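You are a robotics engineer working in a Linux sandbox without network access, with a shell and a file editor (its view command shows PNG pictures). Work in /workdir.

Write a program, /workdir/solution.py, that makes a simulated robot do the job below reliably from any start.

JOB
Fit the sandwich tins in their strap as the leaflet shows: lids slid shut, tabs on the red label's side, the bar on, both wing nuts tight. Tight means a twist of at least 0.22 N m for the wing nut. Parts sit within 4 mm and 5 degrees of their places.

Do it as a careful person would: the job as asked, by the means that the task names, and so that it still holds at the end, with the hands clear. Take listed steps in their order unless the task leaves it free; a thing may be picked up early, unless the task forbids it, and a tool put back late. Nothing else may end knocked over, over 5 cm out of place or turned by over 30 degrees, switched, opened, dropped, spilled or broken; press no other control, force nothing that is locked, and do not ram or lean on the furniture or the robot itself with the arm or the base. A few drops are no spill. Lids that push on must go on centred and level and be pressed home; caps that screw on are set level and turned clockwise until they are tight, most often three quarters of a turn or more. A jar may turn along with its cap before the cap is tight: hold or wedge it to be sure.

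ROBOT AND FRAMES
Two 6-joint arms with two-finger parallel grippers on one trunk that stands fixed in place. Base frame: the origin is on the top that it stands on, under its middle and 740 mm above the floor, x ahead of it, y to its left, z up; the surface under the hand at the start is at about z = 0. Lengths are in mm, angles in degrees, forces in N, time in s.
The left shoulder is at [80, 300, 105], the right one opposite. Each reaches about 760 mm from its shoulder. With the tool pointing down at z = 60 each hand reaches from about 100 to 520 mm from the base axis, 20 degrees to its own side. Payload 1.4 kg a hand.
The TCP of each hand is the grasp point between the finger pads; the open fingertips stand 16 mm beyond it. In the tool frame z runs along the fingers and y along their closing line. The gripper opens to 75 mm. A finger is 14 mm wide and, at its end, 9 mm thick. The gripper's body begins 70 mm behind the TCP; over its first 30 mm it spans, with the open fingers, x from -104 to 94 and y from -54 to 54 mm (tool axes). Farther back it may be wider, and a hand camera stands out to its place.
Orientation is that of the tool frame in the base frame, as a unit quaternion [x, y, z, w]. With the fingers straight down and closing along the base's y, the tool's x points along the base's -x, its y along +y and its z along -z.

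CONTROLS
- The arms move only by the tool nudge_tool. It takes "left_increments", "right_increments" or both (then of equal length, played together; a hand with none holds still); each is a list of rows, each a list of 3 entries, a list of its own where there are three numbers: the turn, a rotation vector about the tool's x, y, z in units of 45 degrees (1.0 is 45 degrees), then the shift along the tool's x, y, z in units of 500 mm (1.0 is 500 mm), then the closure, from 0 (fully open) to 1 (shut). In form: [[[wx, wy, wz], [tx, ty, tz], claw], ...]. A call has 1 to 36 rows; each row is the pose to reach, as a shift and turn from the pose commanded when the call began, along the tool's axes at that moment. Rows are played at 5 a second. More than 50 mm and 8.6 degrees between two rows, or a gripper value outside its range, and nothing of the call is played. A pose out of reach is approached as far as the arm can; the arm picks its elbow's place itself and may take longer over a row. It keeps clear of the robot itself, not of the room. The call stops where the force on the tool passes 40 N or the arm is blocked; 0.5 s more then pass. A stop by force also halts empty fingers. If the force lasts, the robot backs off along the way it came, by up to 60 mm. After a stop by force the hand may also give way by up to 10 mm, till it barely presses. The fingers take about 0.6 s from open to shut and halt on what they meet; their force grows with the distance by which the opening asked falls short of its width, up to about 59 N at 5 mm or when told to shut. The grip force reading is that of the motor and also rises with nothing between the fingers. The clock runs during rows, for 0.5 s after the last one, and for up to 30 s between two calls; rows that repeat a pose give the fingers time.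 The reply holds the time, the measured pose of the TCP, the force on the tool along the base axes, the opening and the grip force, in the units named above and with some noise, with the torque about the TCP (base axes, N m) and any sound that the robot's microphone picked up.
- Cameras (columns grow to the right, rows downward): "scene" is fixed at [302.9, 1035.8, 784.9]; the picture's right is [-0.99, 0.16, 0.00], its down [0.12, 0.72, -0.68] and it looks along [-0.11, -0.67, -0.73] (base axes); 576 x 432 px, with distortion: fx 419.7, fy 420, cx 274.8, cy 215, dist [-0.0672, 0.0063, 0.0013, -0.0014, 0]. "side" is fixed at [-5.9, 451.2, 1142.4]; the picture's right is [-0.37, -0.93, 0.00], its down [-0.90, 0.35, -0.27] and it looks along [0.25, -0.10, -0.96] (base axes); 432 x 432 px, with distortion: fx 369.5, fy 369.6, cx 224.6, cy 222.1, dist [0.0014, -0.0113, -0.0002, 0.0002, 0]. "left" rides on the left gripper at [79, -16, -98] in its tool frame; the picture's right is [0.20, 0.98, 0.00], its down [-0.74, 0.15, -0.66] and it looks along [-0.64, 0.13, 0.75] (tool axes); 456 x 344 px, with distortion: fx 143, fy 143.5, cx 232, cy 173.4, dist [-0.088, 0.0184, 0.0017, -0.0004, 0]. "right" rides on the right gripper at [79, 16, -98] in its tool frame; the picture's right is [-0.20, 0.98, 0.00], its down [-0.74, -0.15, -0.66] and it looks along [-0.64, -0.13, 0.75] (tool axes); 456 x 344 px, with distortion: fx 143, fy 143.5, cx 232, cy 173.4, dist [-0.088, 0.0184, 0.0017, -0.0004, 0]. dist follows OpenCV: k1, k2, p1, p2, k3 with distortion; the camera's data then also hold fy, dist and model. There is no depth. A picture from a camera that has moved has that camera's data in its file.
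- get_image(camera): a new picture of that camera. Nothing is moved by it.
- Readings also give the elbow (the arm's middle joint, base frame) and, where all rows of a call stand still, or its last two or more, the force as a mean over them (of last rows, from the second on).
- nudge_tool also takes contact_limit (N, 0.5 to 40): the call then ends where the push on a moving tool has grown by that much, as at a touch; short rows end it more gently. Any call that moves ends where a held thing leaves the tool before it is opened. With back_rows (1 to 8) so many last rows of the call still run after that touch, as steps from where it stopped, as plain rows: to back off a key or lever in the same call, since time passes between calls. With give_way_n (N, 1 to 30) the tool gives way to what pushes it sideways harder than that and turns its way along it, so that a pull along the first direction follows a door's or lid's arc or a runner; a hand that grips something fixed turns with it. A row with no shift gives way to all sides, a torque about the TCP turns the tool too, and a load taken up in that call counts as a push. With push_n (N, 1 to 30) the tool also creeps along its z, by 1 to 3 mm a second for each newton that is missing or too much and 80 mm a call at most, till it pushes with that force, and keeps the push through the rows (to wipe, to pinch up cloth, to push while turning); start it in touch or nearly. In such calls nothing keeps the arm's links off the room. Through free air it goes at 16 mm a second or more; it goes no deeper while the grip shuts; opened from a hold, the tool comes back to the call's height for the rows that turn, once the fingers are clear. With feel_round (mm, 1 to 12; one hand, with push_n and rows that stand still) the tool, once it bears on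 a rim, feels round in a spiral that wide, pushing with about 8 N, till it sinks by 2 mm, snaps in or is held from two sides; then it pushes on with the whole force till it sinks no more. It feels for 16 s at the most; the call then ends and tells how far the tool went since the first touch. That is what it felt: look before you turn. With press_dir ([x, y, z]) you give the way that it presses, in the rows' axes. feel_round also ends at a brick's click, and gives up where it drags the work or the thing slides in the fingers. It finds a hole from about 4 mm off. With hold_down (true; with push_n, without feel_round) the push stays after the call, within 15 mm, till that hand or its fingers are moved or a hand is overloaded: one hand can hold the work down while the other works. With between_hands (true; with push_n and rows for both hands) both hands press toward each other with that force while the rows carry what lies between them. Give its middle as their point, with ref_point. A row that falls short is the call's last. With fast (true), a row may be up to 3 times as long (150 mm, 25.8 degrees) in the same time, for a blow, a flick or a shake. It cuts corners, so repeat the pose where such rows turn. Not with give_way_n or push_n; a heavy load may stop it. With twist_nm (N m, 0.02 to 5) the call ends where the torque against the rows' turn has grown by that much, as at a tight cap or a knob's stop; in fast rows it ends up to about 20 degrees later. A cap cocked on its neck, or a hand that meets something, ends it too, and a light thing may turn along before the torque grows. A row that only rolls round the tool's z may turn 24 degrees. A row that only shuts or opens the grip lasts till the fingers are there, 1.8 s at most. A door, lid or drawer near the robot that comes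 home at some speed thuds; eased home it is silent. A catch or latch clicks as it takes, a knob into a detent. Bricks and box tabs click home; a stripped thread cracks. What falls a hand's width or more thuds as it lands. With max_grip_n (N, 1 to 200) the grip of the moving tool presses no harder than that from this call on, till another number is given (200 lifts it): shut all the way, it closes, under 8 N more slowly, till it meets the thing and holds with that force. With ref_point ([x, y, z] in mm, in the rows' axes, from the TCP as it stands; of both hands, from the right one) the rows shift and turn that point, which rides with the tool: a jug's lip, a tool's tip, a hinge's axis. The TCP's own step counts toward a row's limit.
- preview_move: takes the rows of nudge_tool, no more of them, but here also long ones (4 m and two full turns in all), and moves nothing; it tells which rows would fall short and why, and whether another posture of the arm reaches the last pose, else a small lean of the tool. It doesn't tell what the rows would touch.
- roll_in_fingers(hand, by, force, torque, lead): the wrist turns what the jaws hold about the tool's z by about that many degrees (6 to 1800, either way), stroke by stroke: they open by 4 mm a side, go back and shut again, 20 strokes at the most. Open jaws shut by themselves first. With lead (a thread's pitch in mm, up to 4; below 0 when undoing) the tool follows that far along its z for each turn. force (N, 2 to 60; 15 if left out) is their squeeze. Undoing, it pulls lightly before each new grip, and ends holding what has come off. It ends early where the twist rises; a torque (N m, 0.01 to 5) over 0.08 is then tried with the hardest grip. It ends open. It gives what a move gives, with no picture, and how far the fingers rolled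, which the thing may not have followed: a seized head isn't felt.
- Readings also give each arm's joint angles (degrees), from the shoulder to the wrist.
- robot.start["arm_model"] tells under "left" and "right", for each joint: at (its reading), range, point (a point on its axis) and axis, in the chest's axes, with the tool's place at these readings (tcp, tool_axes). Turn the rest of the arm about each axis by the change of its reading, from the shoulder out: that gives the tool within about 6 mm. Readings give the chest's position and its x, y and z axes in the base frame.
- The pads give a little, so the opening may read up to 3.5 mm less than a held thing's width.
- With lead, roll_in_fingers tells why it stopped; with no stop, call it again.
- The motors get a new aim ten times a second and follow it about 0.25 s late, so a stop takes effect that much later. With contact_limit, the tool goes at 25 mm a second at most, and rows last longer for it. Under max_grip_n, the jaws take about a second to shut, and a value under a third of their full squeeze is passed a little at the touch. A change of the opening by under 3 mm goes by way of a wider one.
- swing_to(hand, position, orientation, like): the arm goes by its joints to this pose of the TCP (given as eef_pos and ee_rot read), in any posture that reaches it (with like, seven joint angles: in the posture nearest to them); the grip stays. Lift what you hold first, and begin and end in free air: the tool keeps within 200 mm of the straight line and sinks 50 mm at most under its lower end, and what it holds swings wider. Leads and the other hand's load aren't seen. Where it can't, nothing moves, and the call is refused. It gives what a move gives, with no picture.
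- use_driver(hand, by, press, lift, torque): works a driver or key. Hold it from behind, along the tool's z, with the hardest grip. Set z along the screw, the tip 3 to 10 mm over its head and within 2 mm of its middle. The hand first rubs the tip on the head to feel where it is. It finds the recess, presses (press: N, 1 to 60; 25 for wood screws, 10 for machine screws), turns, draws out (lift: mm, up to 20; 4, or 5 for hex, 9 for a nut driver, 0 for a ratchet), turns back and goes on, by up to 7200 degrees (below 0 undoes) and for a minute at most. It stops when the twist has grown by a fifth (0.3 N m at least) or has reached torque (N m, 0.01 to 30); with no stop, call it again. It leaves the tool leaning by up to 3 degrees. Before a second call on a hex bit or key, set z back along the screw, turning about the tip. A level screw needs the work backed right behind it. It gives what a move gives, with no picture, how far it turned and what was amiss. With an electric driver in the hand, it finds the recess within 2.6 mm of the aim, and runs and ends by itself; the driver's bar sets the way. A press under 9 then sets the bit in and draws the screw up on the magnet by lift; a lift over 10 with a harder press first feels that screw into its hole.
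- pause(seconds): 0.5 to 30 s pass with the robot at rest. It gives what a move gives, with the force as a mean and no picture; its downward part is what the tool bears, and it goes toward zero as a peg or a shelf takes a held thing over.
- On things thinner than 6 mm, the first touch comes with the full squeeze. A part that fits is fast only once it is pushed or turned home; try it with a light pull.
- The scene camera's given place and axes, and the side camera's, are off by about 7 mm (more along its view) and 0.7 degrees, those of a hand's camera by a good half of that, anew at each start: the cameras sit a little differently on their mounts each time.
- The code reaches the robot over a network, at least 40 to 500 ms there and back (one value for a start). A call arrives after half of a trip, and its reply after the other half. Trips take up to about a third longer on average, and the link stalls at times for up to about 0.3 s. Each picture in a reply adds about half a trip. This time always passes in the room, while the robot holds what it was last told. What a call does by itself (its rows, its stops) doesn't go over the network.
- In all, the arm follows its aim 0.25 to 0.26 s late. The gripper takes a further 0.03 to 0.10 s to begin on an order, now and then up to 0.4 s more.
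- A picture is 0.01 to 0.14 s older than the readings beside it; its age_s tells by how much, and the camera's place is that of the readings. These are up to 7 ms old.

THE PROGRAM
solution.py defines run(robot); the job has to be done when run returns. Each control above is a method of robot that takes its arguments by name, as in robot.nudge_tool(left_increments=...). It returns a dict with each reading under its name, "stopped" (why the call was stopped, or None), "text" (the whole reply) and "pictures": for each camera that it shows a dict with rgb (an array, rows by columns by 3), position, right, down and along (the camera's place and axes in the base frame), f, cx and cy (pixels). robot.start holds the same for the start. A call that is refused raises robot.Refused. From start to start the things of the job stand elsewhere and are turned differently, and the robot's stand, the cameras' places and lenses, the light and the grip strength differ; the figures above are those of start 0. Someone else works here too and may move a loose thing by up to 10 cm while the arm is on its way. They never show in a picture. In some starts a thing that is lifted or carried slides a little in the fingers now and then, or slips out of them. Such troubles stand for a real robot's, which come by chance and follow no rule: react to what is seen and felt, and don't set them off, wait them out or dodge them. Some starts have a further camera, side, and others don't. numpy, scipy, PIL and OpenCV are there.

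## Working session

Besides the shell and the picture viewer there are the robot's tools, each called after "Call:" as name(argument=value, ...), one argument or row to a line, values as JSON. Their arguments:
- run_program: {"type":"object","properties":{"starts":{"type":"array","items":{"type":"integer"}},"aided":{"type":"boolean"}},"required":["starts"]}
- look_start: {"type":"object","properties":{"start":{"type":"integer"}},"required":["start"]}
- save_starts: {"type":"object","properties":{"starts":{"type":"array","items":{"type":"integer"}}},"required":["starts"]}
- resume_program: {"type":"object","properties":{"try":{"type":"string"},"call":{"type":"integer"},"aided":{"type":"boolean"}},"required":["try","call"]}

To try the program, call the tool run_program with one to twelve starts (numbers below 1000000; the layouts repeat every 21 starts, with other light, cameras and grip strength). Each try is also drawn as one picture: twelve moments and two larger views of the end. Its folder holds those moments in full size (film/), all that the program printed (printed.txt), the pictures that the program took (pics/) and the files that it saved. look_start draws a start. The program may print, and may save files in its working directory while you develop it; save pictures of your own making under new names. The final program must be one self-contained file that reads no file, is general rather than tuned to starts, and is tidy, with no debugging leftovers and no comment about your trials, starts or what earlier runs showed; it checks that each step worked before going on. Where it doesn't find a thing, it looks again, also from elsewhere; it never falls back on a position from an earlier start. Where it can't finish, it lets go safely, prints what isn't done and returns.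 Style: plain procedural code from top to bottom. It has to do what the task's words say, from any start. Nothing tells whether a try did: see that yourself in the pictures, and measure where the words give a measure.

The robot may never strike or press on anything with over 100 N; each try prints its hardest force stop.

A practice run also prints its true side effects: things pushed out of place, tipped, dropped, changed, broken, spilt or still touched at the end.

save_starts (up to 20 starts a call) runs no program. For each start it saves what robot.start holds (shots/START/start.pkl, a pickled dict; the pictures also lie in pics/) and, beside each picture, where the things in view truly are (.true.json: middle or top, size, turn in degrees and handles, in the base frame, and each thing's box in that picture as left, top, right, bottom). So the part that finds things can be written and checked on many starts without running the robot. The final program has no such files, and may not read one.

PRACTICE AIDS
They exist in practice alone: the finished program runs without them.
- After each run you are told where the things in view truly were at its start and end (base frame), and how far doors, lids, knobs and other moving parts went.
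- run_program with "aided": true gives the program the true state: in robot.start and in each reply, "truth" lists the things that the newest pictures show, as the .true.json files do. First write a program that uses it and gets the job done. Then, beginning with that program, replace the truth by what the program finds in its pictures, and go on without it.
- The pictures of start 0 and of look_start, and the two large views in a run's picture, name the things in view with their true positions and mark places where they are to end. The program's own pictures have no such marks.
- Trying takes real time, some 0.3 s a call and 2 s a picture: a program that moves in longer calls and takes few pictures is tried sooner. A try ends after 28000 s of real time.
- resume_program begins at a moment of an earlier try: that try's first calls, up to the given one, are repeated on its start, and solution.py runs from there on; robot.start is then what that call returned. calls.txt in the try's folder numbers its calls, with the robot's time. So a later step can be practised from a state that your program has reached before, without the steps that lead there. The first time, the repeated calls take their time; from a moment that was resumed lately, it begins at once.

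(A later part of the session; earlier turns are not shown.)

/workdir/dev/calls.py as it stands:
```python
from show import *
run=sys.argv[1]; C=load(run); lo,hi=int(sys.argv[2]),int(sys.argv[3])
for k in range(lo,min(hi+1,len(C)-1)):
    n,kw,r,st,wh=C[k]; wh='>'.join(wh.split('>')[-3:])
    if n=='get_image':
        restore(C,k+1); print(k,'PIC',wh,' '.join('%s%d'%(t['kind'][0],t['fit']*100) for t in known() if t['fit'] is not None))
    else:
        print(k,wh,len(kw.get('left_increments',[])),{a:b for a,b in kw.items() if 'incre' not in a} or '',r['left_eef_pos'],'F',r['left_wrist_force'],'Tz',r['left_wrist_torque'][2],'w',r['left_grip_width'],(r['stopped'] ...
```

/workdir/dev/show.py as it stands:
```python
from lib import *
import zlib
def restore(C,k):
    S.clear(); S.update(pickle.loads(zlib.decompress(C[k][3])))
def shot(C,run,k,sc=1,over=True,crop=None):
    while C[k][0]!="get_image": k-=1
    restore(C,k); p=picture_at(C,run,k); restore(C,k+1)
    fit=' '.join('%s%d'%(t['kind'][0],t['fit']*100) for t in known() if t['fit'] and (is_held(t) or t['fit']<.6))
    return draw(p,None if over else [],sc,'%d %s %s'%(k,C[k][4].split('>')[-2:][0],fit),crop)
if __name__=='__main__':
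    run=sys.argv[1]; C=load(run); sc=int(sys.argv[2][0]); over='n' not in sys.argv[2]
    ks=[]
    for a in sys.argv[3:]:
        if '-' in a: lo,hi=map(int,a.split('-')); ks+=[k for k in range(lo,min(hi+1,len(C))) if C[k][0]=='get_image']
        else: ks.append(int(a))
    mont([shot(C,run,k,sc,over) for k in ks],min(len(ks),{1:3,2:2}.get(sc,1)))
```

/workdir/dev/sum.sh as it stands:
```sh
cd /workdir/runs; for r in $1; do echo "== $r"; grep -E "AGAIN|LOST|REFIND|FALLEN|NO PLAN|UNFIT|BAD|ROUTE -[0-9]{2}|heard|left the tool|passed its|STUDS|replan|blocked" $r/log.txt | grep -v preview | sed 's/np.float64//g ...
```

Call:
run_program(
  starts=[166,167,168,169,170,171,172,173,177,179,180,181],
)

```text
start 166: the program ran to its end; ended at 1143 s after 672 calls; force stops 0; side effects: none; picture: runs/048_start166/film.png
truly, at the start (base frame, mm): tin strap middle [293.0, 263.0, 39.0], turned -91.0 degrees; sandwich tin middle [212.0, 542.0, 24.0], turned -88.0 degrees; sliding lid middle [233.0, 1.0, 13.0], turned -102.0 degrees; sandwich tin middle [218.0, 675.0, 24.0], turned -116.0 degrees; sliding lid middle [212.0, -135.0, 13.0], turned -88.0 degrees; sandwich tin middle [344.0, 534.0, 24.0], turned -69.0 degrees; sliding lid middle [475.0, 8.0, 13.0], turned -92.0 degrees; sandwich tin middle [384.0, 649.0, 24.0], turned -59.0 degrees; sliding lid middle [494.0, -105.0, 13.0], turned -93.0 degrees; locking bar middle [404.0, 270.0, 18.0], turned -93.0 degrees; wing nut middle [173.0, 453.0, 11.0], turned -120.0 degrees; wing nut middle [146.0, 209.0, 11.0], turned -65.0 degrees; bar rest middle [404.0, 270.0, 7.0], turned -93.0 degrees; tin strap leaflet middle [581.0, 297.0, 133.0], turned -92.0 degrees
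truly, at the end (base frame, mm): tin strap middle [293.0, 263.0, 39.0], turned -91.0 degrees; sandwich tin middle [291.0, 141.0, 27.0], turned -91.0 degrees; sliding lid middle [290.0, 142.0, 58.0], turned -91.0 degrees; sandwich tin middle [294.0, 305.0, 27.0], turned 89.0 degrees; sliding lid middle [292.0, 223.0, 58.0], turned -91.0 degrees; sandwich tin middle [293.0, 223.0, 27.0], turned -91.0 degrees; sliding lid middle [293.0, 304.0, 58.0], turned -91.0 degrees; sandwich tin middle [295.0, 387.0, 27.0], turned -91.0 degrees; sliding lid middle [294.0, 386.0, 58.0], turned -91.0 degrees; locking bar middle [292.0, 264.0, 57.0], turned -91.0 degrees; wing nut middle [296.0, 443.0, 72.0], turned 87.0 degrees; wing nut middle [289.0, 83.0, 72.0], turned -166.0 degrees; bar rest middle [404.0, 270.0, 7.0], turned -93.0 degrees; tin strap leaflet middle [581.0, 297.0, 133.0], turned -92.0 degrees

start 167: the program ran to its end; ended at 1177 s after 809 calls; force stops 0; side effects: none; picture: runs/048_start167/film.png
truly, at the start (base frame, mm): tin strap middle [291.0, 279.0, 39.0], turned -91.0 degrees; sandwich tin middle [260.0, 537.0, 24.0], turned -76.0 degrees; sliding lid middle [213.0, 5.0, 13.0], turned -90.0 degrees; sandwich tin middle [242.0, 658.0, 24.0], turned -88.0 degrees; sliding lid middle [222.0, -122.0, 13.0], turned -120.0 degrees; sandwich tin middle [426.0, 542.0, 24.0], turned -90.0 degrees; sliding lid middle [390.0, 21.0, 13.0], turned -109.0 degrees; sandwich tin middle [389.0, 661.0, 24.0], turned -60.0 degrees; sliding lid middle [416.0, -120.0, 13.0], turned -78.0 degrees; locking bar middle [403.0, 275.0, 18.0], turned -97.0 degrees; wing nut middle [182.0, 353.0, 11.0], turned -133.0 degrees; wing nut middle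 [126.0, 101.0, 11.0], turned -66.0 degrees; bar rest middle [403.0, 275.0, 7.0], turned -97.0 degrees; tin strap leaflet middle [611.0, 356.0, 133.0], turned -85.0 degrees
truly, at the end (base frame, mm): tin strap middle [290.0, 279.0, 39.0], turned -90.0 degrees; sandwich tin middle [290.0, 155.0, 27.0], turned -90.0 degrees; sliding lid middle [289.0, 156.0, 58.0], turned -90.0 degrees; sandwich tin middle [291.0, 239.0, 27.0], turned -90.0 degrees; sliding lid middle [291.0, 319.0, 58.0], turned -90.0 degrees; sandwich tin middle [291.0, 320.0, 27.0], turned -90.0 degrees; sliding lid middle [290.0, 238.0, 58.0], turned -91.0 degrees; sandwich tin middle [292.0, 401.0, 27.0], turned -90.0 degrees; sliding lid middle [291.0, 400.0, 58.0], turned -90.0 degrees; locking bar middle [291.0, 279.0, 57.0], turned -90.0 degrees; wing nut middle [292.0, 459.0, 72.0], turned -90.0 degrees; wing nut middle [289.0, 99.0, 72.0], turned 17.0 degrees; bar rest middle [403.0, 275.0, 7.0], turned -97.0 degrees; tin strap leaflet middle [611.0, 356.0, 133.0], turned -85.0 degrees

start 168: the program ran to its end; ended at 1162 s after 763 calls; force stops 0; side effects: none; picture: runs/048_start168/film.png
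truly, at the start (base frame, mm): tin strap middle [315.0, 256.0, 39.0], turned -84.0 degrees; sandwich tin middle [217.0, 550.0, 24.0], turned -91.0 degrees; sliding lid middle [263.0, 6.0, 13.0], turned -95.0 degrees; sandwich tin middle [259.0, 664.0, 24.0], turned -88.0 degrees; sliding lid middle [259.0, -138.0, 13.0], turned -100.0 degrees; sandwich tin middle [374.0, 536.0, 24.0], turned -79.0 degrees; sliding lid middle [412.0, 3.0, 13.0], turned -88.0 degrees; sandwich tin middle [428.0, 678.0, 24.0], turned -72.0 degrees; sliding lid middle [457.0, -115.0, 13.0], turned -83.0 degrees; locking bar middle [433.0, 278.0, 18.0], turned -90.0 degrees; wing nut middle [171.0, 406.0, 11.0], turned -79.0 degrees; wing nut middle [191.0, 194.0, 11.0], turned -88.0 degrees; bar rest middle [433.0, 278.0, 7.0], turned -90.0 degrees; tin strap leaflet middle [586.0, 267.0, 133.0], turned -87.0 degrees
truly, at the end (base frame, mm): tin strap middle [315.0, 256.0, 39.0], turned -83.0 degrees; sandwich tin middle [330.0, 134.0, 27.0], turned -83.0 degrees; sliding lid middle [329.0, 134.0, 58.0], turned -83.0 degrees; sandwich tin middle [311.0, 296.0, 27.0], turned -83.0 degrees; sliding lid middle [310.0, 295.0, 58.0], turned -83.0 degrees; sandwich tin middle [321.0, 215.0, 27.0], turned -83.0 degrees; sliding lid middle [320.0, 214.0, 58.0], turned -83.0 degrees; sandwich tin middle [301.0, 377.0, 27.0], turned -83.0 degrees; sliding lid middle [301.0, 377.0, 58.0], turned -83.0 degrees; locking bar middle [315.0, 255.0, 57.0], turned -83.0 degrees; wing nut middle [294.0, 435.0, 72.0], turned -94.0 degrees; wing nut middle [336.0, 77.0, 72.0], turned -164.0 degrees; bar rest middle [433.0, 278.0, 7.0], turned -90.0 degrees; tin strap leaflet middle [586.0, 267.0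, 133.0], turned -87.0 degrees

start 169: the program ran to its end; ended at 1465 s after 615 calls; force stops 0; side effects: none; picture: runs/048_start169/film.png
truly, at the start (base frame, mm): tin strap middle [312.0, 268.0, 39.0], turned -90.0 degrees; sandwich tin middle [277.0, 539.0, 24.0], turned -92.0 degrees; sliding lid middle [229.0, 12.0, 13.0], turned -89.0 degrees; sandwich tin middle [176.0, 666.0, 24.0], turned -104.0 degrees; sliding lid middle [248.0, -133.0, 13.0], turned -56.0 degrees; sandwich tin middle [440.0, 543.0, 24.0], turned -81.0 degrees; sliding lid middle [372.0, -5.0, 13.0], turned -83.0 degrees; sandwich tin middle [332.0, 682.0, 24.0], turned -94.0 degrees; sliding lid middle [416.0, -110.0, 13.0], turned -79.0 degrees; locking bar middle [440.0, 276.0, 18.0], turned -95.0 degrees; wing nut middle [125.0, 403.0, 11.0], turned -87.0 degrees; wing nut middle [161.0, 198.0, 11.0], turned -34.0 degrees; bar rest middle [440.0, 276.0, 7.0], turned -95.0 degrees; tin strap leaflet middle [605.0, 258.0, 133.0], turned -85.0 degrees
truly, at the end (base frame, mm): tin strap middle [311.0, 267.0, 39.0], turned -90.0 degrees; sandwich tin middle [312.0, 145.0, 27.0], turned -90.0 degrees; sliding lid middle [311.0, 146.0, 58.0], turned -90.0 degrees; sandwich tin middle [312.0, 227.0, 27.0], turned 90.0 degrees; sliding lid middle [311.0, 309.0, 58.0], turned -90.0 degrees; sandwich tin middle [312.0, 309.0, 27.0], turned -90.0 degrees; sliding lid middle [311.0, 227.0, 58.0], turned -90.0 degrees; sandwich tin middle [312.0, 390.0, 27.0], turned -90.0 degrees; sliding lid middle [311.0, 389.0, 58.0], turned -90.0 degrees; locking bar middle [311.0, 267.0, 57.0], turned -90.0 degrees; wing nut middle [311.0, 447.0, 72.0], turned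 -94.0 degrees; wing nut middle [311.0, 87.0, 72.0], turned 17.0 degrees; bar rest middle [440.0, 276.0, 7.0], turned -95.0 degrees; tin strap leaflet middle [605.0, 258.0, 133.0], turned -85.0 degrees

start 170: the program ran to its end; ended at 1155 s after 707 calls; force stops 0; side effects: none; picture: runs/048_start170/film.png
truly, at the start (base frame, mm): tin strap middle [313.0, 270.0, 39.0], turned -90.0 degrees; sandwich tin middle [264.0, 535.0, 24.0], turned -73.0 degrees; sliding lid middle [224.0, -5.0, 13.0], turned -93.0 degrees; sandwich tin middle [160.0, 652.0, 24.0], turned -99.0 degrees; sliding lid middle [172.0, -108.0, 13.0], turned -97.0 degrees; sandwich tin middle [415.0, 523.0, 24.0], turned -91.0 degrees; sliding lid middle [381.0, 4.0, 13.0], turned -95.0 degrees; sandwich tin middle [457.0, 652.0, 24.0], turned -78.0 degrees; sliding lid middle [473.0, -100.0, 13.0], turned -120.0 degrees; locking bar middle [441.0, 275.0, 18.0], turned -95.0 degrees; wing nut middle [136.0, 343.0, 11.0], turned -89.0 degrees; wing nut middle [119.0, 85.0, 11.0], turned -59.0 degrees; bar rest middle [441.0, 275.0, 7.0], turned -95.0 degrees; tin strap leaflet middle [608.0, 264.0, 133.0], turned -91.0 degrees
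truly, at the end (base frame, mm): tin strap middle [312.0, 271.0, 39.0], turned -90.0 degrees; sandwich tin middle [312.0, 148.0, 27.0], turned -90.0 degrees; sliding lid middle [311.0, 149.0, 58.0], turned -90.0 degrees; sandwich tin middle [312.0, 229.0, 27.0], turned 90.0 degrees; sliding lid middle [312.0, 229.0, 58.0], turned -90.0 degrees; sandwich tin middle [313.0, 311.0, 27.0], turned -90.0 degrees; sliding lid middle [312.0, 311.0, 58.0], turned -90.0 degrees; sandwich tin middle [313.0, 393.0, 27.0], turned -90.0 degrees; sliding lid middle [312.0, 392.0, 58.0], turned -90.0 degrees; locking bar middle [312.0, 272.0, 57.0], turned -90.0 degrees; wing nut middle [312.0, 451.0, 72.0], turned -94.0 degrees; wing nut middle [311.0, 91.0, 72.0], turned 21.0 degrees; bar rest middle [441.0, 275.0, 7.0], turned -95.0 degrees; tin strap leaflet middle [608.0, 264.0, 133.0], turned -91.0 degrees

start 171: the program ran to its end; ended at 1389 s after 600 calls; force stops 0; side effects: none; picture: runs/048_start171/film.png
truly, at the start (base frame, mm): tin strap middle [317.0, 259.0, 39.0], turned -95.0 degrees; sandwich tin middle [280.0, 541.0, 24.0], turned -93.0 degrees; sliding lid middle [221.0, -7.0, 13.0], turned -96.0 degrees; sandwich tin middle [249.0, 632.0, 24.0], turned -108.0 degrees; sliding lid middle [218.0, -121.0, 13.0], turned -64.0 degrees; sandwich tin middle [484.0, 516.0, 24.0], turned -119.0 degrees; sliding lid middle [375.0, -7.0, 13.0], turned -95.0 degrees; sandwich tin middle [442.0, 647.0, 24.0], turned -112.0 degrees; sliding lid middle [352.0, -146.0, 13.0], turned -83.0 degrees; locking bar middle [430.0, 253.0, 18.0], turned -88.0 degrees; wing nut middle [212.0, 385.0, 11.0], turned -131.0 degrees; wing nut middle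 [90.0, 119.0, 11.0], turned -34.0 degrees; bar rest middle [430.0, 253.0, 7.0], turned -88.0 degrees; tin strap leaflet middle [576.0, 170.0, 133.0], turned -91.0 degrees
truly, at the end (base frame, mm): tin strap middle [316.0, 258.0, 39.0], turned -95.0 degrees; sandwich tin middle [307.0, 137.0, 27.0], turned -95.0 degrees; sliding lid middle [306.0, 137.0, 58.0], turned -94.0 degrees; sandwich tin middle [314.0, 218.0, 27.0], turned 85.0 degrees; sliding lid middle [319.0, 298.0, 58.0], turned -94.0 degrees; sandwich tin middle [320.0, 299.0, 27.0], turned -94.0 degrees; sliding lid middle [313.0, 217.0, 58.0], turned -94.0 degrees; sandwich tin middle [327.0, 381.0, 27.0], turned 85.0 degrees; sliding lid middle [326.0, 381.0, 58.0], turned -94.0 degrees; locking bar middle [316.0, 259.0, 57.0], turned -94.0 degrees; wing nut middle [330.0, 438.0, 72.0], turned 81.0 degrees; bar rest middle [430.0, 253.0, 7.0], turned -88.0 degrees; tin strap leaflet middle [576.0, 170.0, 133.0], turned -91.0 degrees

start 172: the program ran to its end; ended at 1334 s after 568 calls; force stops 0; side effects: none; picture: runs/048_start172/film.png
truly, at the start (base frame, mm): tin strap middle [319.0, 258.0, 39.0], turned -95.0 degrees; sandwich tin middle [270.0, 542.0, 24.0], turned -69.0 degrees; sliding lid middle [232.0, -4.0, 13.0], turned -90.0 degrees; sandwich tin middle [221.0, 665.0, 24.0], turned -109.0 degrees; sliding lid middle [223.0, -113.0, 13.0], turned -105.0 degrees; sandwich tin middle [409.0, 531.0, 24.0], turned -90.0 degrees; sliding lid middle [403.0, 6.0, 13.0], turned -83.0 degrees; sandwich tin middle [363.0, 643.0, 24.0], turned -106.0 degrees; sliding lid middle [354.0, -141.0, 13.0], turned -98.0 degrees; locking bar middle [433.0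, 270.0, 18.0], turned -90.0 degrees; wing nut middle [158.0, 415.0, 11.0], turned -77.0 degrees; wing nut middle [145.0, 134.0, 11.0], turned -46.0 degrees; bar rest middle [433.0, 270.0, 7.0], turned -90.0 degrees; tin strap leaflet middle [600.0, 297.0, 133.0], turned -84.0 degrees
truly, at the end (base frame, mm): tin strap middle [319.0, 258.0, 39.0], turned -95.0 degrees; sandwich tin middle [309.0, 135.0, 27.0], turned -95.0 degrees; sliding lid middle [308.0, 136.0, 58.0], turned -95.0 degrees; sandwich tin middle [316.0, 217.0, 27.0], turned 85.0 degrees; sliding lid middle [315.0, 217.0, 58.0], turned -95.0 degrees; sandwich tin middle [323.0, 297.0, 27.0], turned -95.0 degrees; sliding lid middle [322.0, 297.0, 58.0], turned -95.0 degrees; sandwich tin middle [330.0, 379.0, 27.0], turned 85.0 degrees; sliding lid middle [329.0, 379.0, 58.0], turned -95.0 degrees; locking bar middle [320.0, 257.0, 57.0], turned -95.0 degrees; wing nut middle [334.0, 437.0, 72.0], turned -99.0 degrees; wing nut middle [304.0, 78.0, 72.0], turned -167.0 degrees; bar rest middle [433.0, 270.0, 7.0], turned -90.0 degrees; tin strap leaflet middle [600.0, 297.0, 133.0], turned -84.0 degrees

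start 173: the program ran to its end; ended at 1181 s after 675 calls; force stops 0; side effects: none; picture: runs/048_start173/film.png
truly, at the start (base frame, mm): tin strap middle [306.0, 274.0, 39.0], turned -87.0 degrees; sandwich tin middle [222.0, 545.0, 24.0], turned -92.0 degrees; sliding lid middle [267.0, 2.0, 13.0], turned -102.0 degrees; sandwich tin middle [146.0, 650.0, 24.0], turned -78.0 degrees; sliding lid middle [268.0, -146.0, 13.0], turned -59.0 degrees; sandwich tin middle [384.0, 530.0, 24.0], turned -92.0 degrees; sliding lid middle [413.0, 10.0, 13.0], turned -91.0 degrees; sandwich tin middle [458.0, 665.0, 24.0], turned -85.0 degrees; sliding lid middle [464.0, -119.0, 13.0], turned -99.0 degrees; locking bar middle [432.0, 292.0, 18.0], turned -87.0 degrees; wing nut middle [112.0, 401.0, 11.0], turned -79.0 degrees; wing nut middle [183.0, 148.0, 11.0], turned -43.0 degrees; bar rest middle [432.0, 292.0, 7.0], turned -87.0 degrees; tin strap leaflet middle [601.0, 288.0, 133.0], turned -83.0 degrees
truly, at the end (base frame, mm): tin strap middle [304.0, 274.0, 39.0], turned -86.0 degrees; sandwich tin middle [313.0, 152.0, 27.0], turned -86.0 degrees; sliding lid middle [312.0, 152.0, 58.0], turned -86.0 degrees; sandwich tin middle [308.0, 232.0, 27.0], turned -86.0 degrees; sliding lid middle [302.0, 314.0, 58.0], turned -86.0 degrees; sandwich tin middle [303.0, 314.0, 27.0], turned -86.0 degrees; sliding lid middle [307.0, 232.0, 58.0], turned -86.0 degrees; sandwich tin middle [297.0, 396.0, 27.0], turned -86.0 degrees; sliding lid middle [296.0, 396.0, 58.0], turned -86.0 degrees; locking bar middle [304.0, 274.0, 57.0], turned -86.0 degrees; wing nut middle [293.0, 454.0, 72.0], turned -89.0 degrees; wing nut middle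 [316.0, 94.0, 72.0], turned 13.0 degrees; bar rest middle [432.0, 292.0, 7.0], turned -87.0 degrees; tin strap leaflet middle [601.0, 288.0, 133.0], turned -83.0 degrees

start 177: the program ran to its end; ended at 1117 s after 593 calls; force stops 0; side effects: none; picture: runs/048_start177/film.png
truly, at the start (base frame, mm): tin strap middle [332.0, 288.0, 39.0], turned -92.0 degrees; sandwich tin middle [243.0, 543.0, 24.0], turned -94.0 degrees; sliding lid middle [186.0, 12.0, 13.0], turned -92.0 degrees; sandwich tin middle [272.0, 678.0, 24.0], turned -86.0 degrees; sliding lid middle [206.0, -123.0, 13.0], turned -91.0 degrees; sandwich tin middle [391.0, 545.0, 24.0], turned -75.0 degrees; sliding lid middle [327.0, 25.0, 13.0], turned -89.0 degrees; sandwich tin middle [471.0, 631.0, 24.0], turned -88.0 degrees; sliding lid middle [371.0, -137.0, 13.0], turned -83.0 degrees; locking bar middle [444.0, 267.0, 18.0], turned -90.0 degrees; wing nut middle [202.0, 334.0, 11.0], turned -90.0 degrees; wing nut middle [203.0, 109.0, 11.0], turned -76.0 degrees; bar rest middle [444.0, 267.0, 7.0], turned -90.0 degrees; tin strap leaflet middle [585.0, 262.0, 133.0], turned -91.0 degrees
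truly, at the end (base frame, mm): tin strap middle [331.0, 288.0, 39.0], turned -91.0 degrees; sandwich tin middle [329.0, 166.0, 27.0], turned -91.0 degrees; sliding lid middle [328.0, 167.0, 58.0], turned -91.0 degrees; sandwich tin middle [333.0, 328.0, 27.0], turned -91.0 degrees; sliding lid middle [332.0, 328.0, 58.0], turned -91.0 degrees; sandwich tin middle [331.0, 248.0, 27.0], turned -91.0 degrees; sliding lid middle [330.0, 248.0, 58.0], turned -91.0 degrees; sandwich tin middle [334.0, 410.0, 27.0], turned -91.0 degrees; sliding lid middle [334.0, 410.0, 58.0], turned -91.0 degrees; locking bar middle [330.0, 289.0, 57.0], turned -91.0 degrees; wing nut middle [335.0, 468.0, 72.0], turned -94.0 degrees; wing nut middle [327.0, 108.0, 72.0], turned 18.0 degrees; bar rest middle [444.0, 267.0, 7.0], turned -90.0 degrees; tin strap leaflet middle [585.0, 262.0, 133.0], turned -91.0 degrees

start 179: the program ran to its end; ended at 1420 s after 716 calls; force stops 0; side effects: none; picture: runs/048_start179/film.png
truly, at the start (base frame, mm): tin strap middle [416.0, 211.0, 39.0], turned -134.0 degrees; sandwich tin middle [486.0, 482.0, 24.0], turned -137.0 degrees; sliding lid middle [149.0, 59.0, 13.0], turned -130.0 degrees; sandwich tin middle [567.0, 571.0, 24.0], turned -122.0 degrees; sliding lid middle [99.0, -60.0, 13.0], turned -140.0 degrees; sandwich tin middle [665.0, 318.0, 24.0], turned -143.0 degrees; sliding lid middle [262.0, -38.0, 13.0], turned -142.0 degrees; sandwich tin middle [781.0, 335.0, 24.0], turned -115.0 degrees; sliding lid middle [371.0, -146.0, 13.0], turned -112.0 degrees; locking bar middle [494.0, 104.0, 18.0], turned -127.0 degrees; wing nut middle [414.0, 360.0, 11.0], turned -140.0 degrees; wing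 nut middle [207.0, 316.0, 11.0], turned -106.0 degrees; bar rest middle [494.0, 104.0, 7.0], turned -127.0 degrees; tin strap leaflet middle [660.0, 17.0, 133.0], turned -140.0 degrees
truly, at the end (base frame, mm): tin strap middle [417.0, 212.0, 39.0], turned -134.0 degrees; sandwich tin middle [331.0, 122.0, 27.0], turned 46.0 degrees; sliding lid middle [330.0, 122.0, 58.0], turned -134.0 degrees; sandwich tin middle [388.0, 181.0, 27.0], turned -134.0 degrees; sliding lid middle [387.0, 182.0, 58.0], turned -135.0 degrees; sandwich tin middle [445.0, 240.0, 27.0], turned -134.0 degrees; sliding lid middle [444.0, 241.0, 58.0], turned -134.0 degrees; sandwich tin middle [502.0, 299.0, 27.0], turned -134.0 degrees; sliding lid middle [501.0, 300.0, 58.0], turned -134.0 degrees; locking bar middle [417.0, 211.0, 57.0], turned -134.0 degrees; wing nut middle [542.0, 341.0, 72.0], turned -124.0 degrees; wing nut middle [292.0, 82.0, 72.0], turned -169.0 degrees; bar rest middle [494.0, 104.0, 7.0], turned -127.0 degrees

start 180: the program ran to its end; ended at 1367 s after 776 calls; force stops 0; side effects: none; picture: runs/048_start180/film.png
truly, at the start (base frame, mm): tin strap middle [326.0, 253.0, 39.0], turned -91.0 degrees; sandwich tin middle [204.0, 546.0, 24.0], turned -96.0 degrees; sliding lid middle [215.0, -2.0, 13.0], turned -94.0 degrees; sandwich tin middle [163.0, 656.0, 24.0], turned -77.0 degrees; sliding lid middle [220.0, -103.0, 13.0], turned -80.0 degrees; sandwich tin middle [391.0, 551.0, 24.0], turned -93.0 degrees; sliding lid middle [379.0, 4.0, 13.0], turned -84.0 degrees; sandwich tin middle [490.0, 631.0, 24.0], turned -96.0 degrees; sliding lid middle [506.0, -99.0, 13.0], turned -87.0 degrees; locking bar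 middle [425.0, 266.0, 18.0], turned -88.0 degrees; wing nut middle [120.0, 416.0, 11.0], turned -97.0 degrees; wing nut middle [136.0, 97.0, 11.0], turned -104.0 degrees; bar rest middle [425.0, 266.0, 7.0], turned -88.0 degrees; tin strap leaflet middle [601.0, 286.0, 133.0], turned -98.0 degrees
truly, at the end (base frame, mm): tin strap middle [325.0, 253.0, 39.0], turned -91.0 degrees; sandwich tin middle [324.0, 131.0, 27.0], turned -91.0 degrees; sliding lid middle [324.0, 130.0, 58.0], turned -91.0 degrees; sandwich tin middle [326.0, 213.0, 27.0], turned -91.0 degrees; sliding lid middle [325.0, 213.0, 58.0], turned -91.0 degrees; sandwich tin middle [327.0, 294.0, 27.0], turned -91.0 degrees; sliding lid middle [326.0, 294.0, 58.0], turned -91.0 degrees; sandwich tin middle [328.0, 376.0, 27.0], turned -91.0 degrees; sliding lid middle [327.0, 375.0, 58.0], turned -91.0 degrees; locking bar middle [326.0, 253.0, 57.0], turned -91.0 degrees; wing nut middle [328.0, 433.0, 72.0], turned -125.0 degrees; wing nut middle [323.0, 73.0, 72.0], turned -168.0 degrees; bar rest middle [425.0, 266.0, 7.0], turned -88.0 degrees; tin strap leaflet middle [601.0, 286.0, 133.0], turned -98.0 degrees

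start 181: the program ran to its end; ended at 1468 s after 761 calls; force stops 0; side effects: none; picture: runs/048_start181/film.png
truly, at the start (base frame, mm): tin strap middle [401.0, 202.0, 39.0], turned -135.0 degrees; sandwich tin middle [581.0, 394.0, 24.0], turned -145.0 degrees; sliding lid middle [177.0, 45.0, 13.0], turned -136.0 degrees; sandwich tin middle [525.0, 545.0, 24.0], turned -146.0 degrees; sliding lid middle [125.0, -46.0, 13.0], turned -117.0 degrees; sandwich tin middle [726.0, 261.0, 24.0], turned -137.0 degrees; sliding lid middle [284.0, -82.0, 13.0], turned -134.0 degrees; sandwich tin middle [708.0, 465.0, 24.0], turned -154.0 degrees; sliding lid middle [235.0, -185.0, 13.0], turned -142.0 degrees; locking bar middle [481.0, 124.0, 18.0], turned -133.0 degrees; wing nut middle [484.0, 430.0, 11.0], turned 174.0 degrees; wing nut middle [241.0, 253.0, 11.0], turned -78.0 degrees; tin strap leaflet middle [620.0, -29.0, 133.0], turned -141.0 degrees
truly, at the end (base frame, mm): tin strap middle [396.0, 207.0, 39.0], turned -134.0 degrees; sandwich tin middle [368.0, 177.0, 27.0], turned 46.0 degrees; sliding lid middle [312.0, 119.0, 58.0], turned -133.0 degrees; sandwich tin middle [313.0, 118.0, 27.0], turned -134.0 degrees; sliding lid middle [367.0, 177.0, 58.0], turned -134.0 degrees; sandwich tin middle [424.0, 236.0, 27.0], turned -134.0 degrees; sliding lid middle [423.0, 236.0, 58.0], turned -134.0 degrees; sandwich tin middle [481.0, 295.0, 27.0], turned -134.0 degrees; sliding lid middle [480.0, 296.0, 58.0], turned -133.0 degrees; locking bar middle [396.0, 208.0, 57.0], turned -134.0 degrees; wing nut middle [520.0, 338.0, 72.0], turned 66.0 degrees; wing nut middle [272.0, 77.0, 72.0], turned -169.0 degrees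; bar rest middle [481.0, 124.0, 7.0], turned -133.0 degrees
```

```bash
cd /workdir/dev; bash sum.sh "048_*" 10; grep -h -E "^.{0,12}tight" ../runs/048_*/log.txt | cut -c1-110; cat ../runs/048_*/printed.txt | head
```

```text
== 048_start166
#102 AGAIN tin
#213 ROUTE -11.8 [(19.044255322609477), (7.03599647527788)]
== 048_start167
#289 AGAIN lid
== 048_start168
== 048_start169
#53 REFIND strap None
#111 REFIND strap None
#114 REFIND strap None
#116 REFIND strap None
#118 REFIND strap None
#123 REFIND strap None
== 048_start170
#228 AGAIN lid
== 048_start171
#50 AGAIN tin
#247 AGAIN lid
#298 AGAIN lid
== 048_start172
== 048_start173
#190 AGAIN lid
== 048_start177
== 048_start179
#207 AGAIN lid
== 048_start180
#29 REFIND tin (([  -3. ,   92.1,    0. ,   -0. ,   -0. , -177.9]), (0.69))
#29 replan tin 92.04 2.11
#250 REFIND lid None
#250 REFIND bar (([-171.9, -117.1,   -0. ,    0. ,   -0. ,   50.7]), (0.57))
#252 REFIND lid None
#252 REFIND bar (([30.3, 43. ,  0. ,  0. , -0. ,  7.1]), (0.61))
#252 REFIND lid None
#258 FALLEN lid [(0.87), (0.88), (0.8), (0.8), (0.81)] [510.5 -92.2  -0.    0.   -0.   -0.9]
#367 AGAIN bar
== 048_start181
#303 AGAIN lid
#473 tight True 12 [  -0.  -180.1   60.5    0.1    0.1  -76.6] 0.72
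#583 tight True 12 [  0.2 179.9  60.9  -0.    0.2  -2.2] 0.72
#454 tight True 12 [   0.1 -180.    60.4   -0.1    0.1  -75.9] 0.61
#588 tight True 12 [  0.1 179.9  61.3   0.    0.1   0.1] 0.64
#439 tight True 12 [   0.2 -180.    60.5   -0.1    0.2  -83.8] 0.57
#575 tight True 12 [  0.2 180.   61.   -0.1   0.1 -10.5] 0.71
#430 tight True 12 [   0.  -180.1   60.6    0.     0.1  -74.6] 0.65
#562 tight True 12 [  0.2 179.9  61.3   0.    0.1  -5.1] 0.55
#454 tight True 12 [  -0.  -180.1   60.5    0.     0.1  -71.2] 0.64
#584 tight True 12 [  0.1 180.   61.2  -0.    0.1  -5.5] 0.68
#468 tight True 12 [   0.  -180.1   60.5   -0.     0.1  -76. ] 0.68
#583 tight True 12 [  0.2 179.9  61.3   0.    0.2  -4.9] 0.67
#407 tight True 12 [   0.1 -180.1   60.5   -0.     0.2  -74.7] 0.68
#542 tight True 12 [  0.2 180.   61.   -0.    0.2  -4.7] 0.7
#447 tight True 12 [   0.  -180.1   60.8    0.1    0.2  -82.5] 0.66
#580 tight True 12 [  0.1 179.9  61.    0.    0.1  -2.2] 0.71
#432 tight True 12 [   0.1 -180.1   60.6    0.     0.1  -72. ] 0.63
#565 tight True 12 [  0.3 180.   61.1  -0.    0.3  -3.1] 0.64
#513 tight True 12 [   0.  -180.    60.9   -0.     0.1  -36.8] 0.72
#701 tight True 24 [  0.  180.   60.3   0.    0.    6. ] 0.79
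#500 tight True 12 [  -0.  -180.2   60.9    0.1    0.2  -79.3] 0.71
#611 tight True 12 [  0.2 179.9  60.8   0.    0.2 -36. ] 0.67
#558 tight True 12 [   0.1 -180.    60.7   -0.1    0.1  -37.5] 0.75
#749 tight True 24 [  0.  179.9  60.7  -0.   -0.   17.1] 0.73
```

View /workdir/runs/048_start171/film.png

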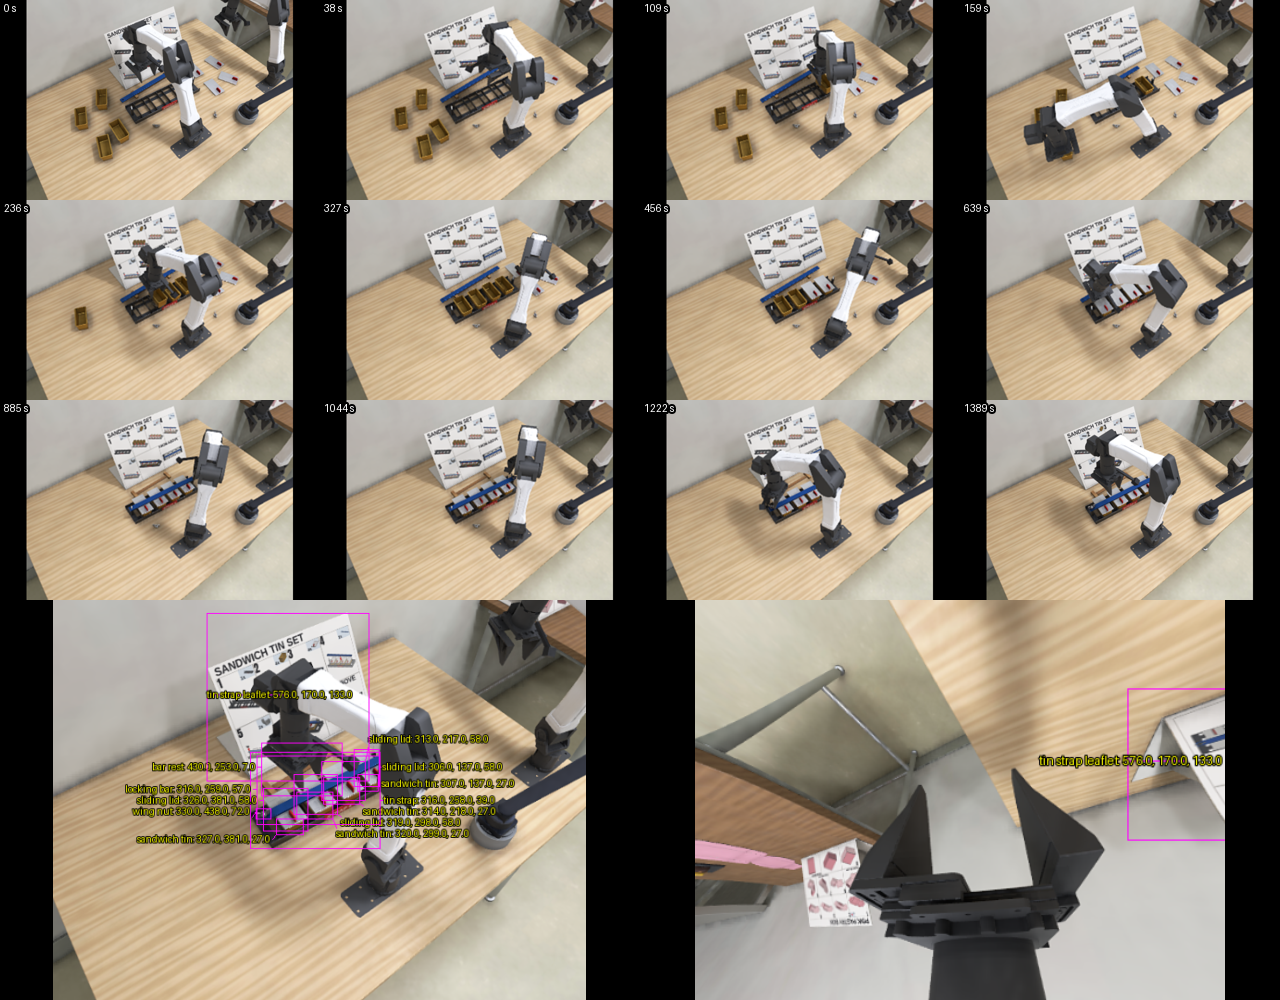

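```bash
cd /workdir/dev; cat L.sh; for x in "167 283 290" "170 222 229" "171 241 248" "171 292 299" "173 184 191" "179 201 208" "181 297 304"; do set -- $x; echo "-- $1"; bash L.sh 048_start$1 $2 $3 | cut -c1-130; done
```

```text
awk -v a=$2 -v b=$3 '{n=substr($1,2)+0} n>=a&&n<=b' /workdir/runs/$1/log.txt | grep -v "preview\|^#[0-9]*   ! [a-z_>]*$" | sed 's/np.float64//g; s/array//; s/left hand out of reach, approached as far as the arm can/SHORT/; s/; the commanded.*//' | cut -c1-${4:-150}
-- 167
#283 lid [-3.8 -0.4  1.6  0.1  1.8 -0.6] 0.8 None [-3.2, 0.8, 4.3]
#285 lid [-3.3 -0.4  2.   0.3  2.1 -0.6] 0.81 None [-2.6, 0.8, 5.2]
#287 lid [-3.4 -0.2  2.   0.2  1.9 -0.6] 0.81 None [-1.2, 1.2, 4.6]
#289 AGAIN lid
#289 NO LOW PATH 5.86
-- 170
#224 lid [-94.2  -0.3  -0.6  -0.1   0.1   0.1] 0.82 0.86 [0.3, 1.0, 7.5]
#226 lid [-83.8  -0.7   1.6  -0.4   3.   -0.1] 0.8 0.85 [-4.2, 1.1, 5.9]
#228 AGAIN lid
#228 NO LOW PATH 3.83
-- 171
#243 lid [-93.1  -0.4  -1.2  -0.3  -0.3   0. ] 0.83 0.85 [1.2, 0.2, 7.6]
#245 lid [-83.4  -0.4   1.8  -0.2   2.8  -0.1] 0.82 0.86 [-4.9, 1.4, 4.5]
#247 AGAIN lid
#247 NO LOW PATH 3.21
-- 171
#292 lid [-65.8  -0.1  -0.4  -0.4  -0.7  -0.1] 0.79 0.86 [-1.7, 0.2, 3.2]
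#293   ! slide>press stopped in row
#294 lid [-65.   -0.1  -0.3  -0.1  -0.6  -0.1] 0.79 0.86 [0.0, 0.2, 4.2]
#295   ! slide>press stopped in row
#296 lid [-45.7  -0.4   0.1   0.1  -0.5  -0.1] 0.78 0.87 [1.9, 1.4, 1.0]
#298 AGAIN lid
#298 NO LOW PATH 7.02
-- 173
#186 lid [-93.1  -0.5  -1.4  -0.1  -0.9  -0. ] 0.79 0.85 [-1.3, 0.9, 7.5]
#187   ! slide>press stopped in row
#188 lid [-82.9  -0.4  -1.3  -0.2  -0.8  -0. ] 0.76 0.85 [0.6, -0.6, 2.5]
#190 AGAIN lid
#190 NO LOW PATH 2.0
-- 179
#203 lid [-93.4   0.   -0.4  -0.1  -0.5  -0.3] 0.83 0.84 [2.3, -0.4, 5.1]
#205 lid [-85.3  -0.7   3.3  -0.1   3.8  -0.4] 0.82 0.84 [-3.2, 3.8, 3.8]
#207 AGAIN lid
#207 NO LOW PATH 0.94
-- 181
#299 lid [-96.9  -0.6  -0.2  -0.2   0.6  -0.1] 0.81 0.8 [0.7, -0.5, 5.7]
#301 lid [-81.5  -0.3   2.   -0.4   2.7  -0.4] 0.81 0.85 [-2.6, 3.4, 2.1]
#303 AGAIN lid
#303 NO LOW PATH 6.11
```

```bash
cd /workdir/dev; for x in "169 40 125" "180 240 262" "180 350 370" "166 90 104" "171 40 52"; do set -- $x; echo "-- $1"; bash L.sh 048_start$1 $2 $3 | cut -c1-130; done
```

```text
-- 169
#47 lower tin [ 0.1 -0.2  0.1 -0.2 -0.2 -0.3] 0.81 [0.8, -0.9, 3.3]
#50 left tin [  -1.2 -123.1    1.9    0.1   -0.    -0.3] 0.84
#50 plan tin 389 [(0, 56, 0, False)]
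#53 REFIND strap None
#60 grip tin [ 0.  -0.2 -0.5 -0.1 -0.1 -0.1] 0.77 [-0.6, -0.1, 0.6]
#63 held 55.2 [ 0.3 -0.1  0.6 -0.  -1.1  0. ] 0.76
#63 carry tin 25 10 [18, 16, 16, 16, 16, 16, 16, 33, 33, 33, 33, 33, 36]
#74 lower tin [ 0.4 -0.7  0.6 -0.2 -0.3 -0.1] 0.82 [1.2, 0.4, 4.9]
#77 left tin [ -1.  -42.2   2.1   0.1  -0.   -0.2] 0.84
#77 plan tin 455 [(6, 56, 0, False)]
#89 grip tin [ 0.1  1.1  0.3 -0.1 -0.  -0. ] 0.73 [-2.9, -2.2, 0.0]
#92 held 55.3 [ 0.3 -0.1  0.4  0.1 -0.5 -0.2] 0.77
#92 carry tin 19 10 [17, 16, 16, 16, 16, 32, 33, 33, 33, 36]
#104   ! lower>press stopped in row
#105 lower tin [ 0.2  0.9  0.3  0.2 -0.1  0.2] 0.77 [1.8, -0.4, 1.7]
#108 left tin [-1.5 41.7  2.1  0.1  0.2  0.2] 0.84
#108 plan tin 474 [(20, 56, 0, False)]
#111 REFIND strap None
#114 REFIND strap None
#116 REFIND strap None
#118 REFIND strap None
#120 grip tin [ 0.7  0.2  1.   0.1 -0.   0. ] 0.71 [2.5, 3.0, -0.4]
#123 REFIND strap None
#123 held 55.2 [-0.  -0.1 -0.5  0.  -0.6 -0.2] 0.71
#123 carry tin 20 10 [17, 16, 16, 16, 16, 16, 16, 33, 42, 42, 36]
-- 180
#247   ! grasp>ease stopped in row
#250 REFIND lid None
#250 REFIND bar (([-171.9, -117.1,   -0. ,    0. ,   -0. ,   50.7]), (0.57))
#250 grip lid [ 8.2  1.8  1.2 -0.6  1.6  1.2] 0.3 [1.8, -0.6, -0.3]
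#252 REFIND lid None
#252 REFIND bar (([30.3, 43. ,  0. ,  0. , -0. ,  7.1]), (0.61))
#252 REFIND lid None
#258 FALLEN lid [(0.87), (0.88), (0.8), (0.8), (0.81)] [510.5 -92.2  -0.    0.   -0.   -0.9]
#258 plan lid 597 [(106, 61, 70, True)]
-- 180
#353   ! lower>press stopped in row
#354 lower bar [ 0.5 -0.7 12.3 -0.8 -0.5 -0.2] 0.83 [-0.8, -0.1, -0.9]
#355   ! lower>press stopped in row
#356 lower bar [ 0.2 -0.7 12.2 -1.  -0.3 -0.3] 0.85 [-0.8, 1.2, -0.6]
#358   ! lower>press stopped in row
#359 lower bar [ 0.4 -0.  12.2  0.  -0.3 -0.3] 0.82 [-0.5, -1.0, 0.5]
#360   ! lower>press stopped in row
#361 lower bar [ 0.4 -0.1 12.2 -0.4 -0.  -0.4] 0.84 [0.4, 0.5, 1.5]
#363   ! lower>press stopped in row
#364 lower bar [ 0.3 -0.  12.  -0.3 -0.2 -0.4] 0.84 [-1.1, 0.2, 0.7]
#365   ! lower>press stopped in row
#366 lower bar [ 0.5  0.2 12.3 -0.5 -0.3 -0.4] 0.84 [-1.9, 0.5, -0.4]
#367 AGAIN bar
#367 NO LOW PATH 2.42
-- 166
#100   ! lower>press stopped in row
#101 SLIP? tin 0.35 0.86 [  0.2   0.1   1.4  -0.  -15.7  -0.1]
#101 lower tin [-4.3  0.4 10.3 -0.1 13.8 -0. ] 0.86 [-2.2, 0.6, 0.8]
#102 AGAIN tin
#102 NO LOW PATH 6.58
-- 171
#48   ! lower>press stopped in row
#49 SLIP? tin 0.4 0.84 [  0.5  -0.1   1.1   0.2 -14.9  -0.2]
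#49 lower tin [-7.3 -0.9 10.7 -0.1 14.  -0.4] 0.84 [-0.1, -0.5, 1.1]
#50 AGAIN tin
#50 NO LOW PATH 2.44
```

```bash
cd /workdir/dev; bash L.sh 048_start180 325 353 | cut -c1-130;  bash L.sh 048_start180 367 385 | cut -c1-130; python calls.py 048_start180 349 358 | cut -c1-220; python show.py 048_start180 1.4 351 354 359 366 375 377
```

```text
#326 gauge [99.  14.8 14.  -0.   0.   2.3] 0.8
#328 gauge [99.  14.6 14.  -0.   0.   2.3] 0.82
#328 plan bar 370 [(17, 21.6, 0, False)]
#338 grip bar [ 0.7 -1.  -0.7  0.2  0.1  0.2] 0.82 [-0.8, -0.2, 0.4]
#341 SLIP? bar 0.8 0.85 [-0.  -0.2 -0.7  0.1  1.4 -0.3]
#341 held 21.4 [-0.  -0.4 -1.2  0.3  1.6 -0.3] 0.85
#341 carry bar 7 11 [50, 62, 86, 91]
#353   ! lower>press stopped in row
#367 AGAIN bar
#367 NO LOW PATH 2.42
#379   ! lower>press stopped in row
#380 SLIP? bar 0.79 0.84 [ 0.1 -0.1  0.1  0.1  1.8 -0.1]
#380 lower bar [-0.8  1.2 23.8  1.8  0.   0.1] 0.84 [-2.0, 1.3, -1.0]
#381   ! lower>press stopped in row
#382 lower bar [-1.1  1.  23.8  1.8  0.1  0.1] 0.84 [-1.4, -0.1, -1.6]
#384   ! lower>press stopped in row
#385 lower bar [-0.4 -0.3 -0.2  0.4 -0.1 -0.2] 0.82 [-1.2, -0.9, 1.1]
349 PIC home_in>see_held>look s34 l78 l85 l76 l74 b83 n84
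350 lay_bar>home_in>ease 1 {'contact_limit': 6.0} [327.6, 251.0, 96.4] F [0.9, -0.4, -1.1] Tz 0.03 w 21.4 
351 PIC home_in>see_held>look s37 l79 l86 l76 l56 b83 n84
352 lay_bar>home_in>ease 1 {'contact_limit': 6.0} [328.4, 251.5, 95.7] F [-0.2, -0.3, -0.7] Tz -0.02 w 21.4 
353 lay_bar>lower>press 8 {'contact_limit': 7} [328.0, 250.1, 78.9] F [-0.8, -0.1, -0.9] Tz 0.0 w 21.4 stopped in row 7 (left hand): the force on the tool changed 
354 PIC lower>see_held>look s37 l75 l84 l76 l65 b83 n78
355 lay_bar>lower>press 4 {'contact_limit': 7} [327.7, 250.2, 78.8] F [-0.8, 1.2, -0.6] Tz -0.02 w 21.4 stopped in row 2 (left hand): the force on the tool changed 
356 PIC lower>see_held>look s37 l74 l85 l77 l80 b84 n78
357 complete>lay_bar>rub 25 {'contact_limit': 14} [327.8, 252.1, 78.7] F [1.3, -1.4, 3.3] Tz -0.01 w 21.4 
358 lay_bar>lower>press 4 {'contact_limit': 7} [327.6, 251.8, 78.4] F [-0.5, -1.0, 0.5] Tz 0.01 w 21.4 stopped in row 3 (left hand): the force on the tool changed 
```

View /workdir/view/a.png

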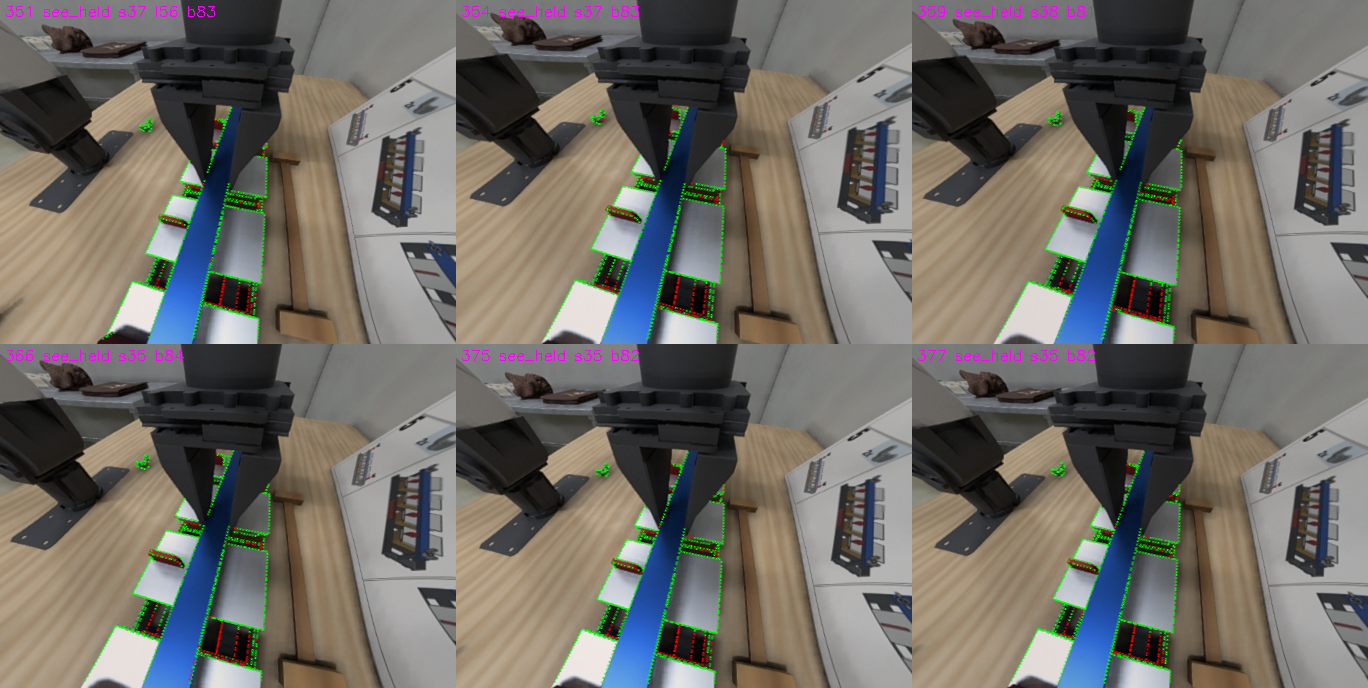

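```bash
cd /workdir/runs; for r in 03[5-9]_* 04*; do grep -h "lower bar" $r/log.txt 2>/dev/null | tr -d '[]' | awk -v r=$r '{printf "%s ", $6} END{if(NR>1) print " <-", r; else printf "\r"}' | grep "<-"; done; grep -h "plan bar" 04[4-8]*/log.txt | awk '{print $4,$5,$7}' | sort | uniq -c | sort -k3 | tail -22; cd ../dev; python show.py 048_start180 1.4 243 246 248 249 251 257
```

```text
12.3 0.1  <- 038_start143
18.2 17.7 18.9  <- 038_start145
11.2 -1.  <- 047_start155
22.3 -0.  <- 048_start168
12.4 12.5 0.1  <- 048_start170
12.3 -0.1  <- 048_start177
24. 0.9  <- 048_start179
12.3 12.2 12.2 12.2 12. 12.3 23.8 23.8 -0.2  <- 048_start180
      1 383 [(13, 0,
      1 363 [(14, 0,
      1 371 [(15, 0,
      1 363 [(16, 0,
      1 370 [(17, 0,
      1 374 [(17, 0,
      1 375 [(17, 0,
      1 345 [(18, 0,
      1 347 [(18, 0,
      1 474 [(18, 0,
      1 373 [(19, 0,
      1 372 [(20, 0,
      1 382 [(21, 0,
      1 357 [(24, 0,
      1 456 [(24, 0,
      1 375 [(25, 0,
      1 389 [(25, 0,
      1 457 [(25, 0,
      1 388 [(29, 0,
      1 363 [(6, 0,
      1 412 [(79, 0,
      1 378 [(8, 0,
```

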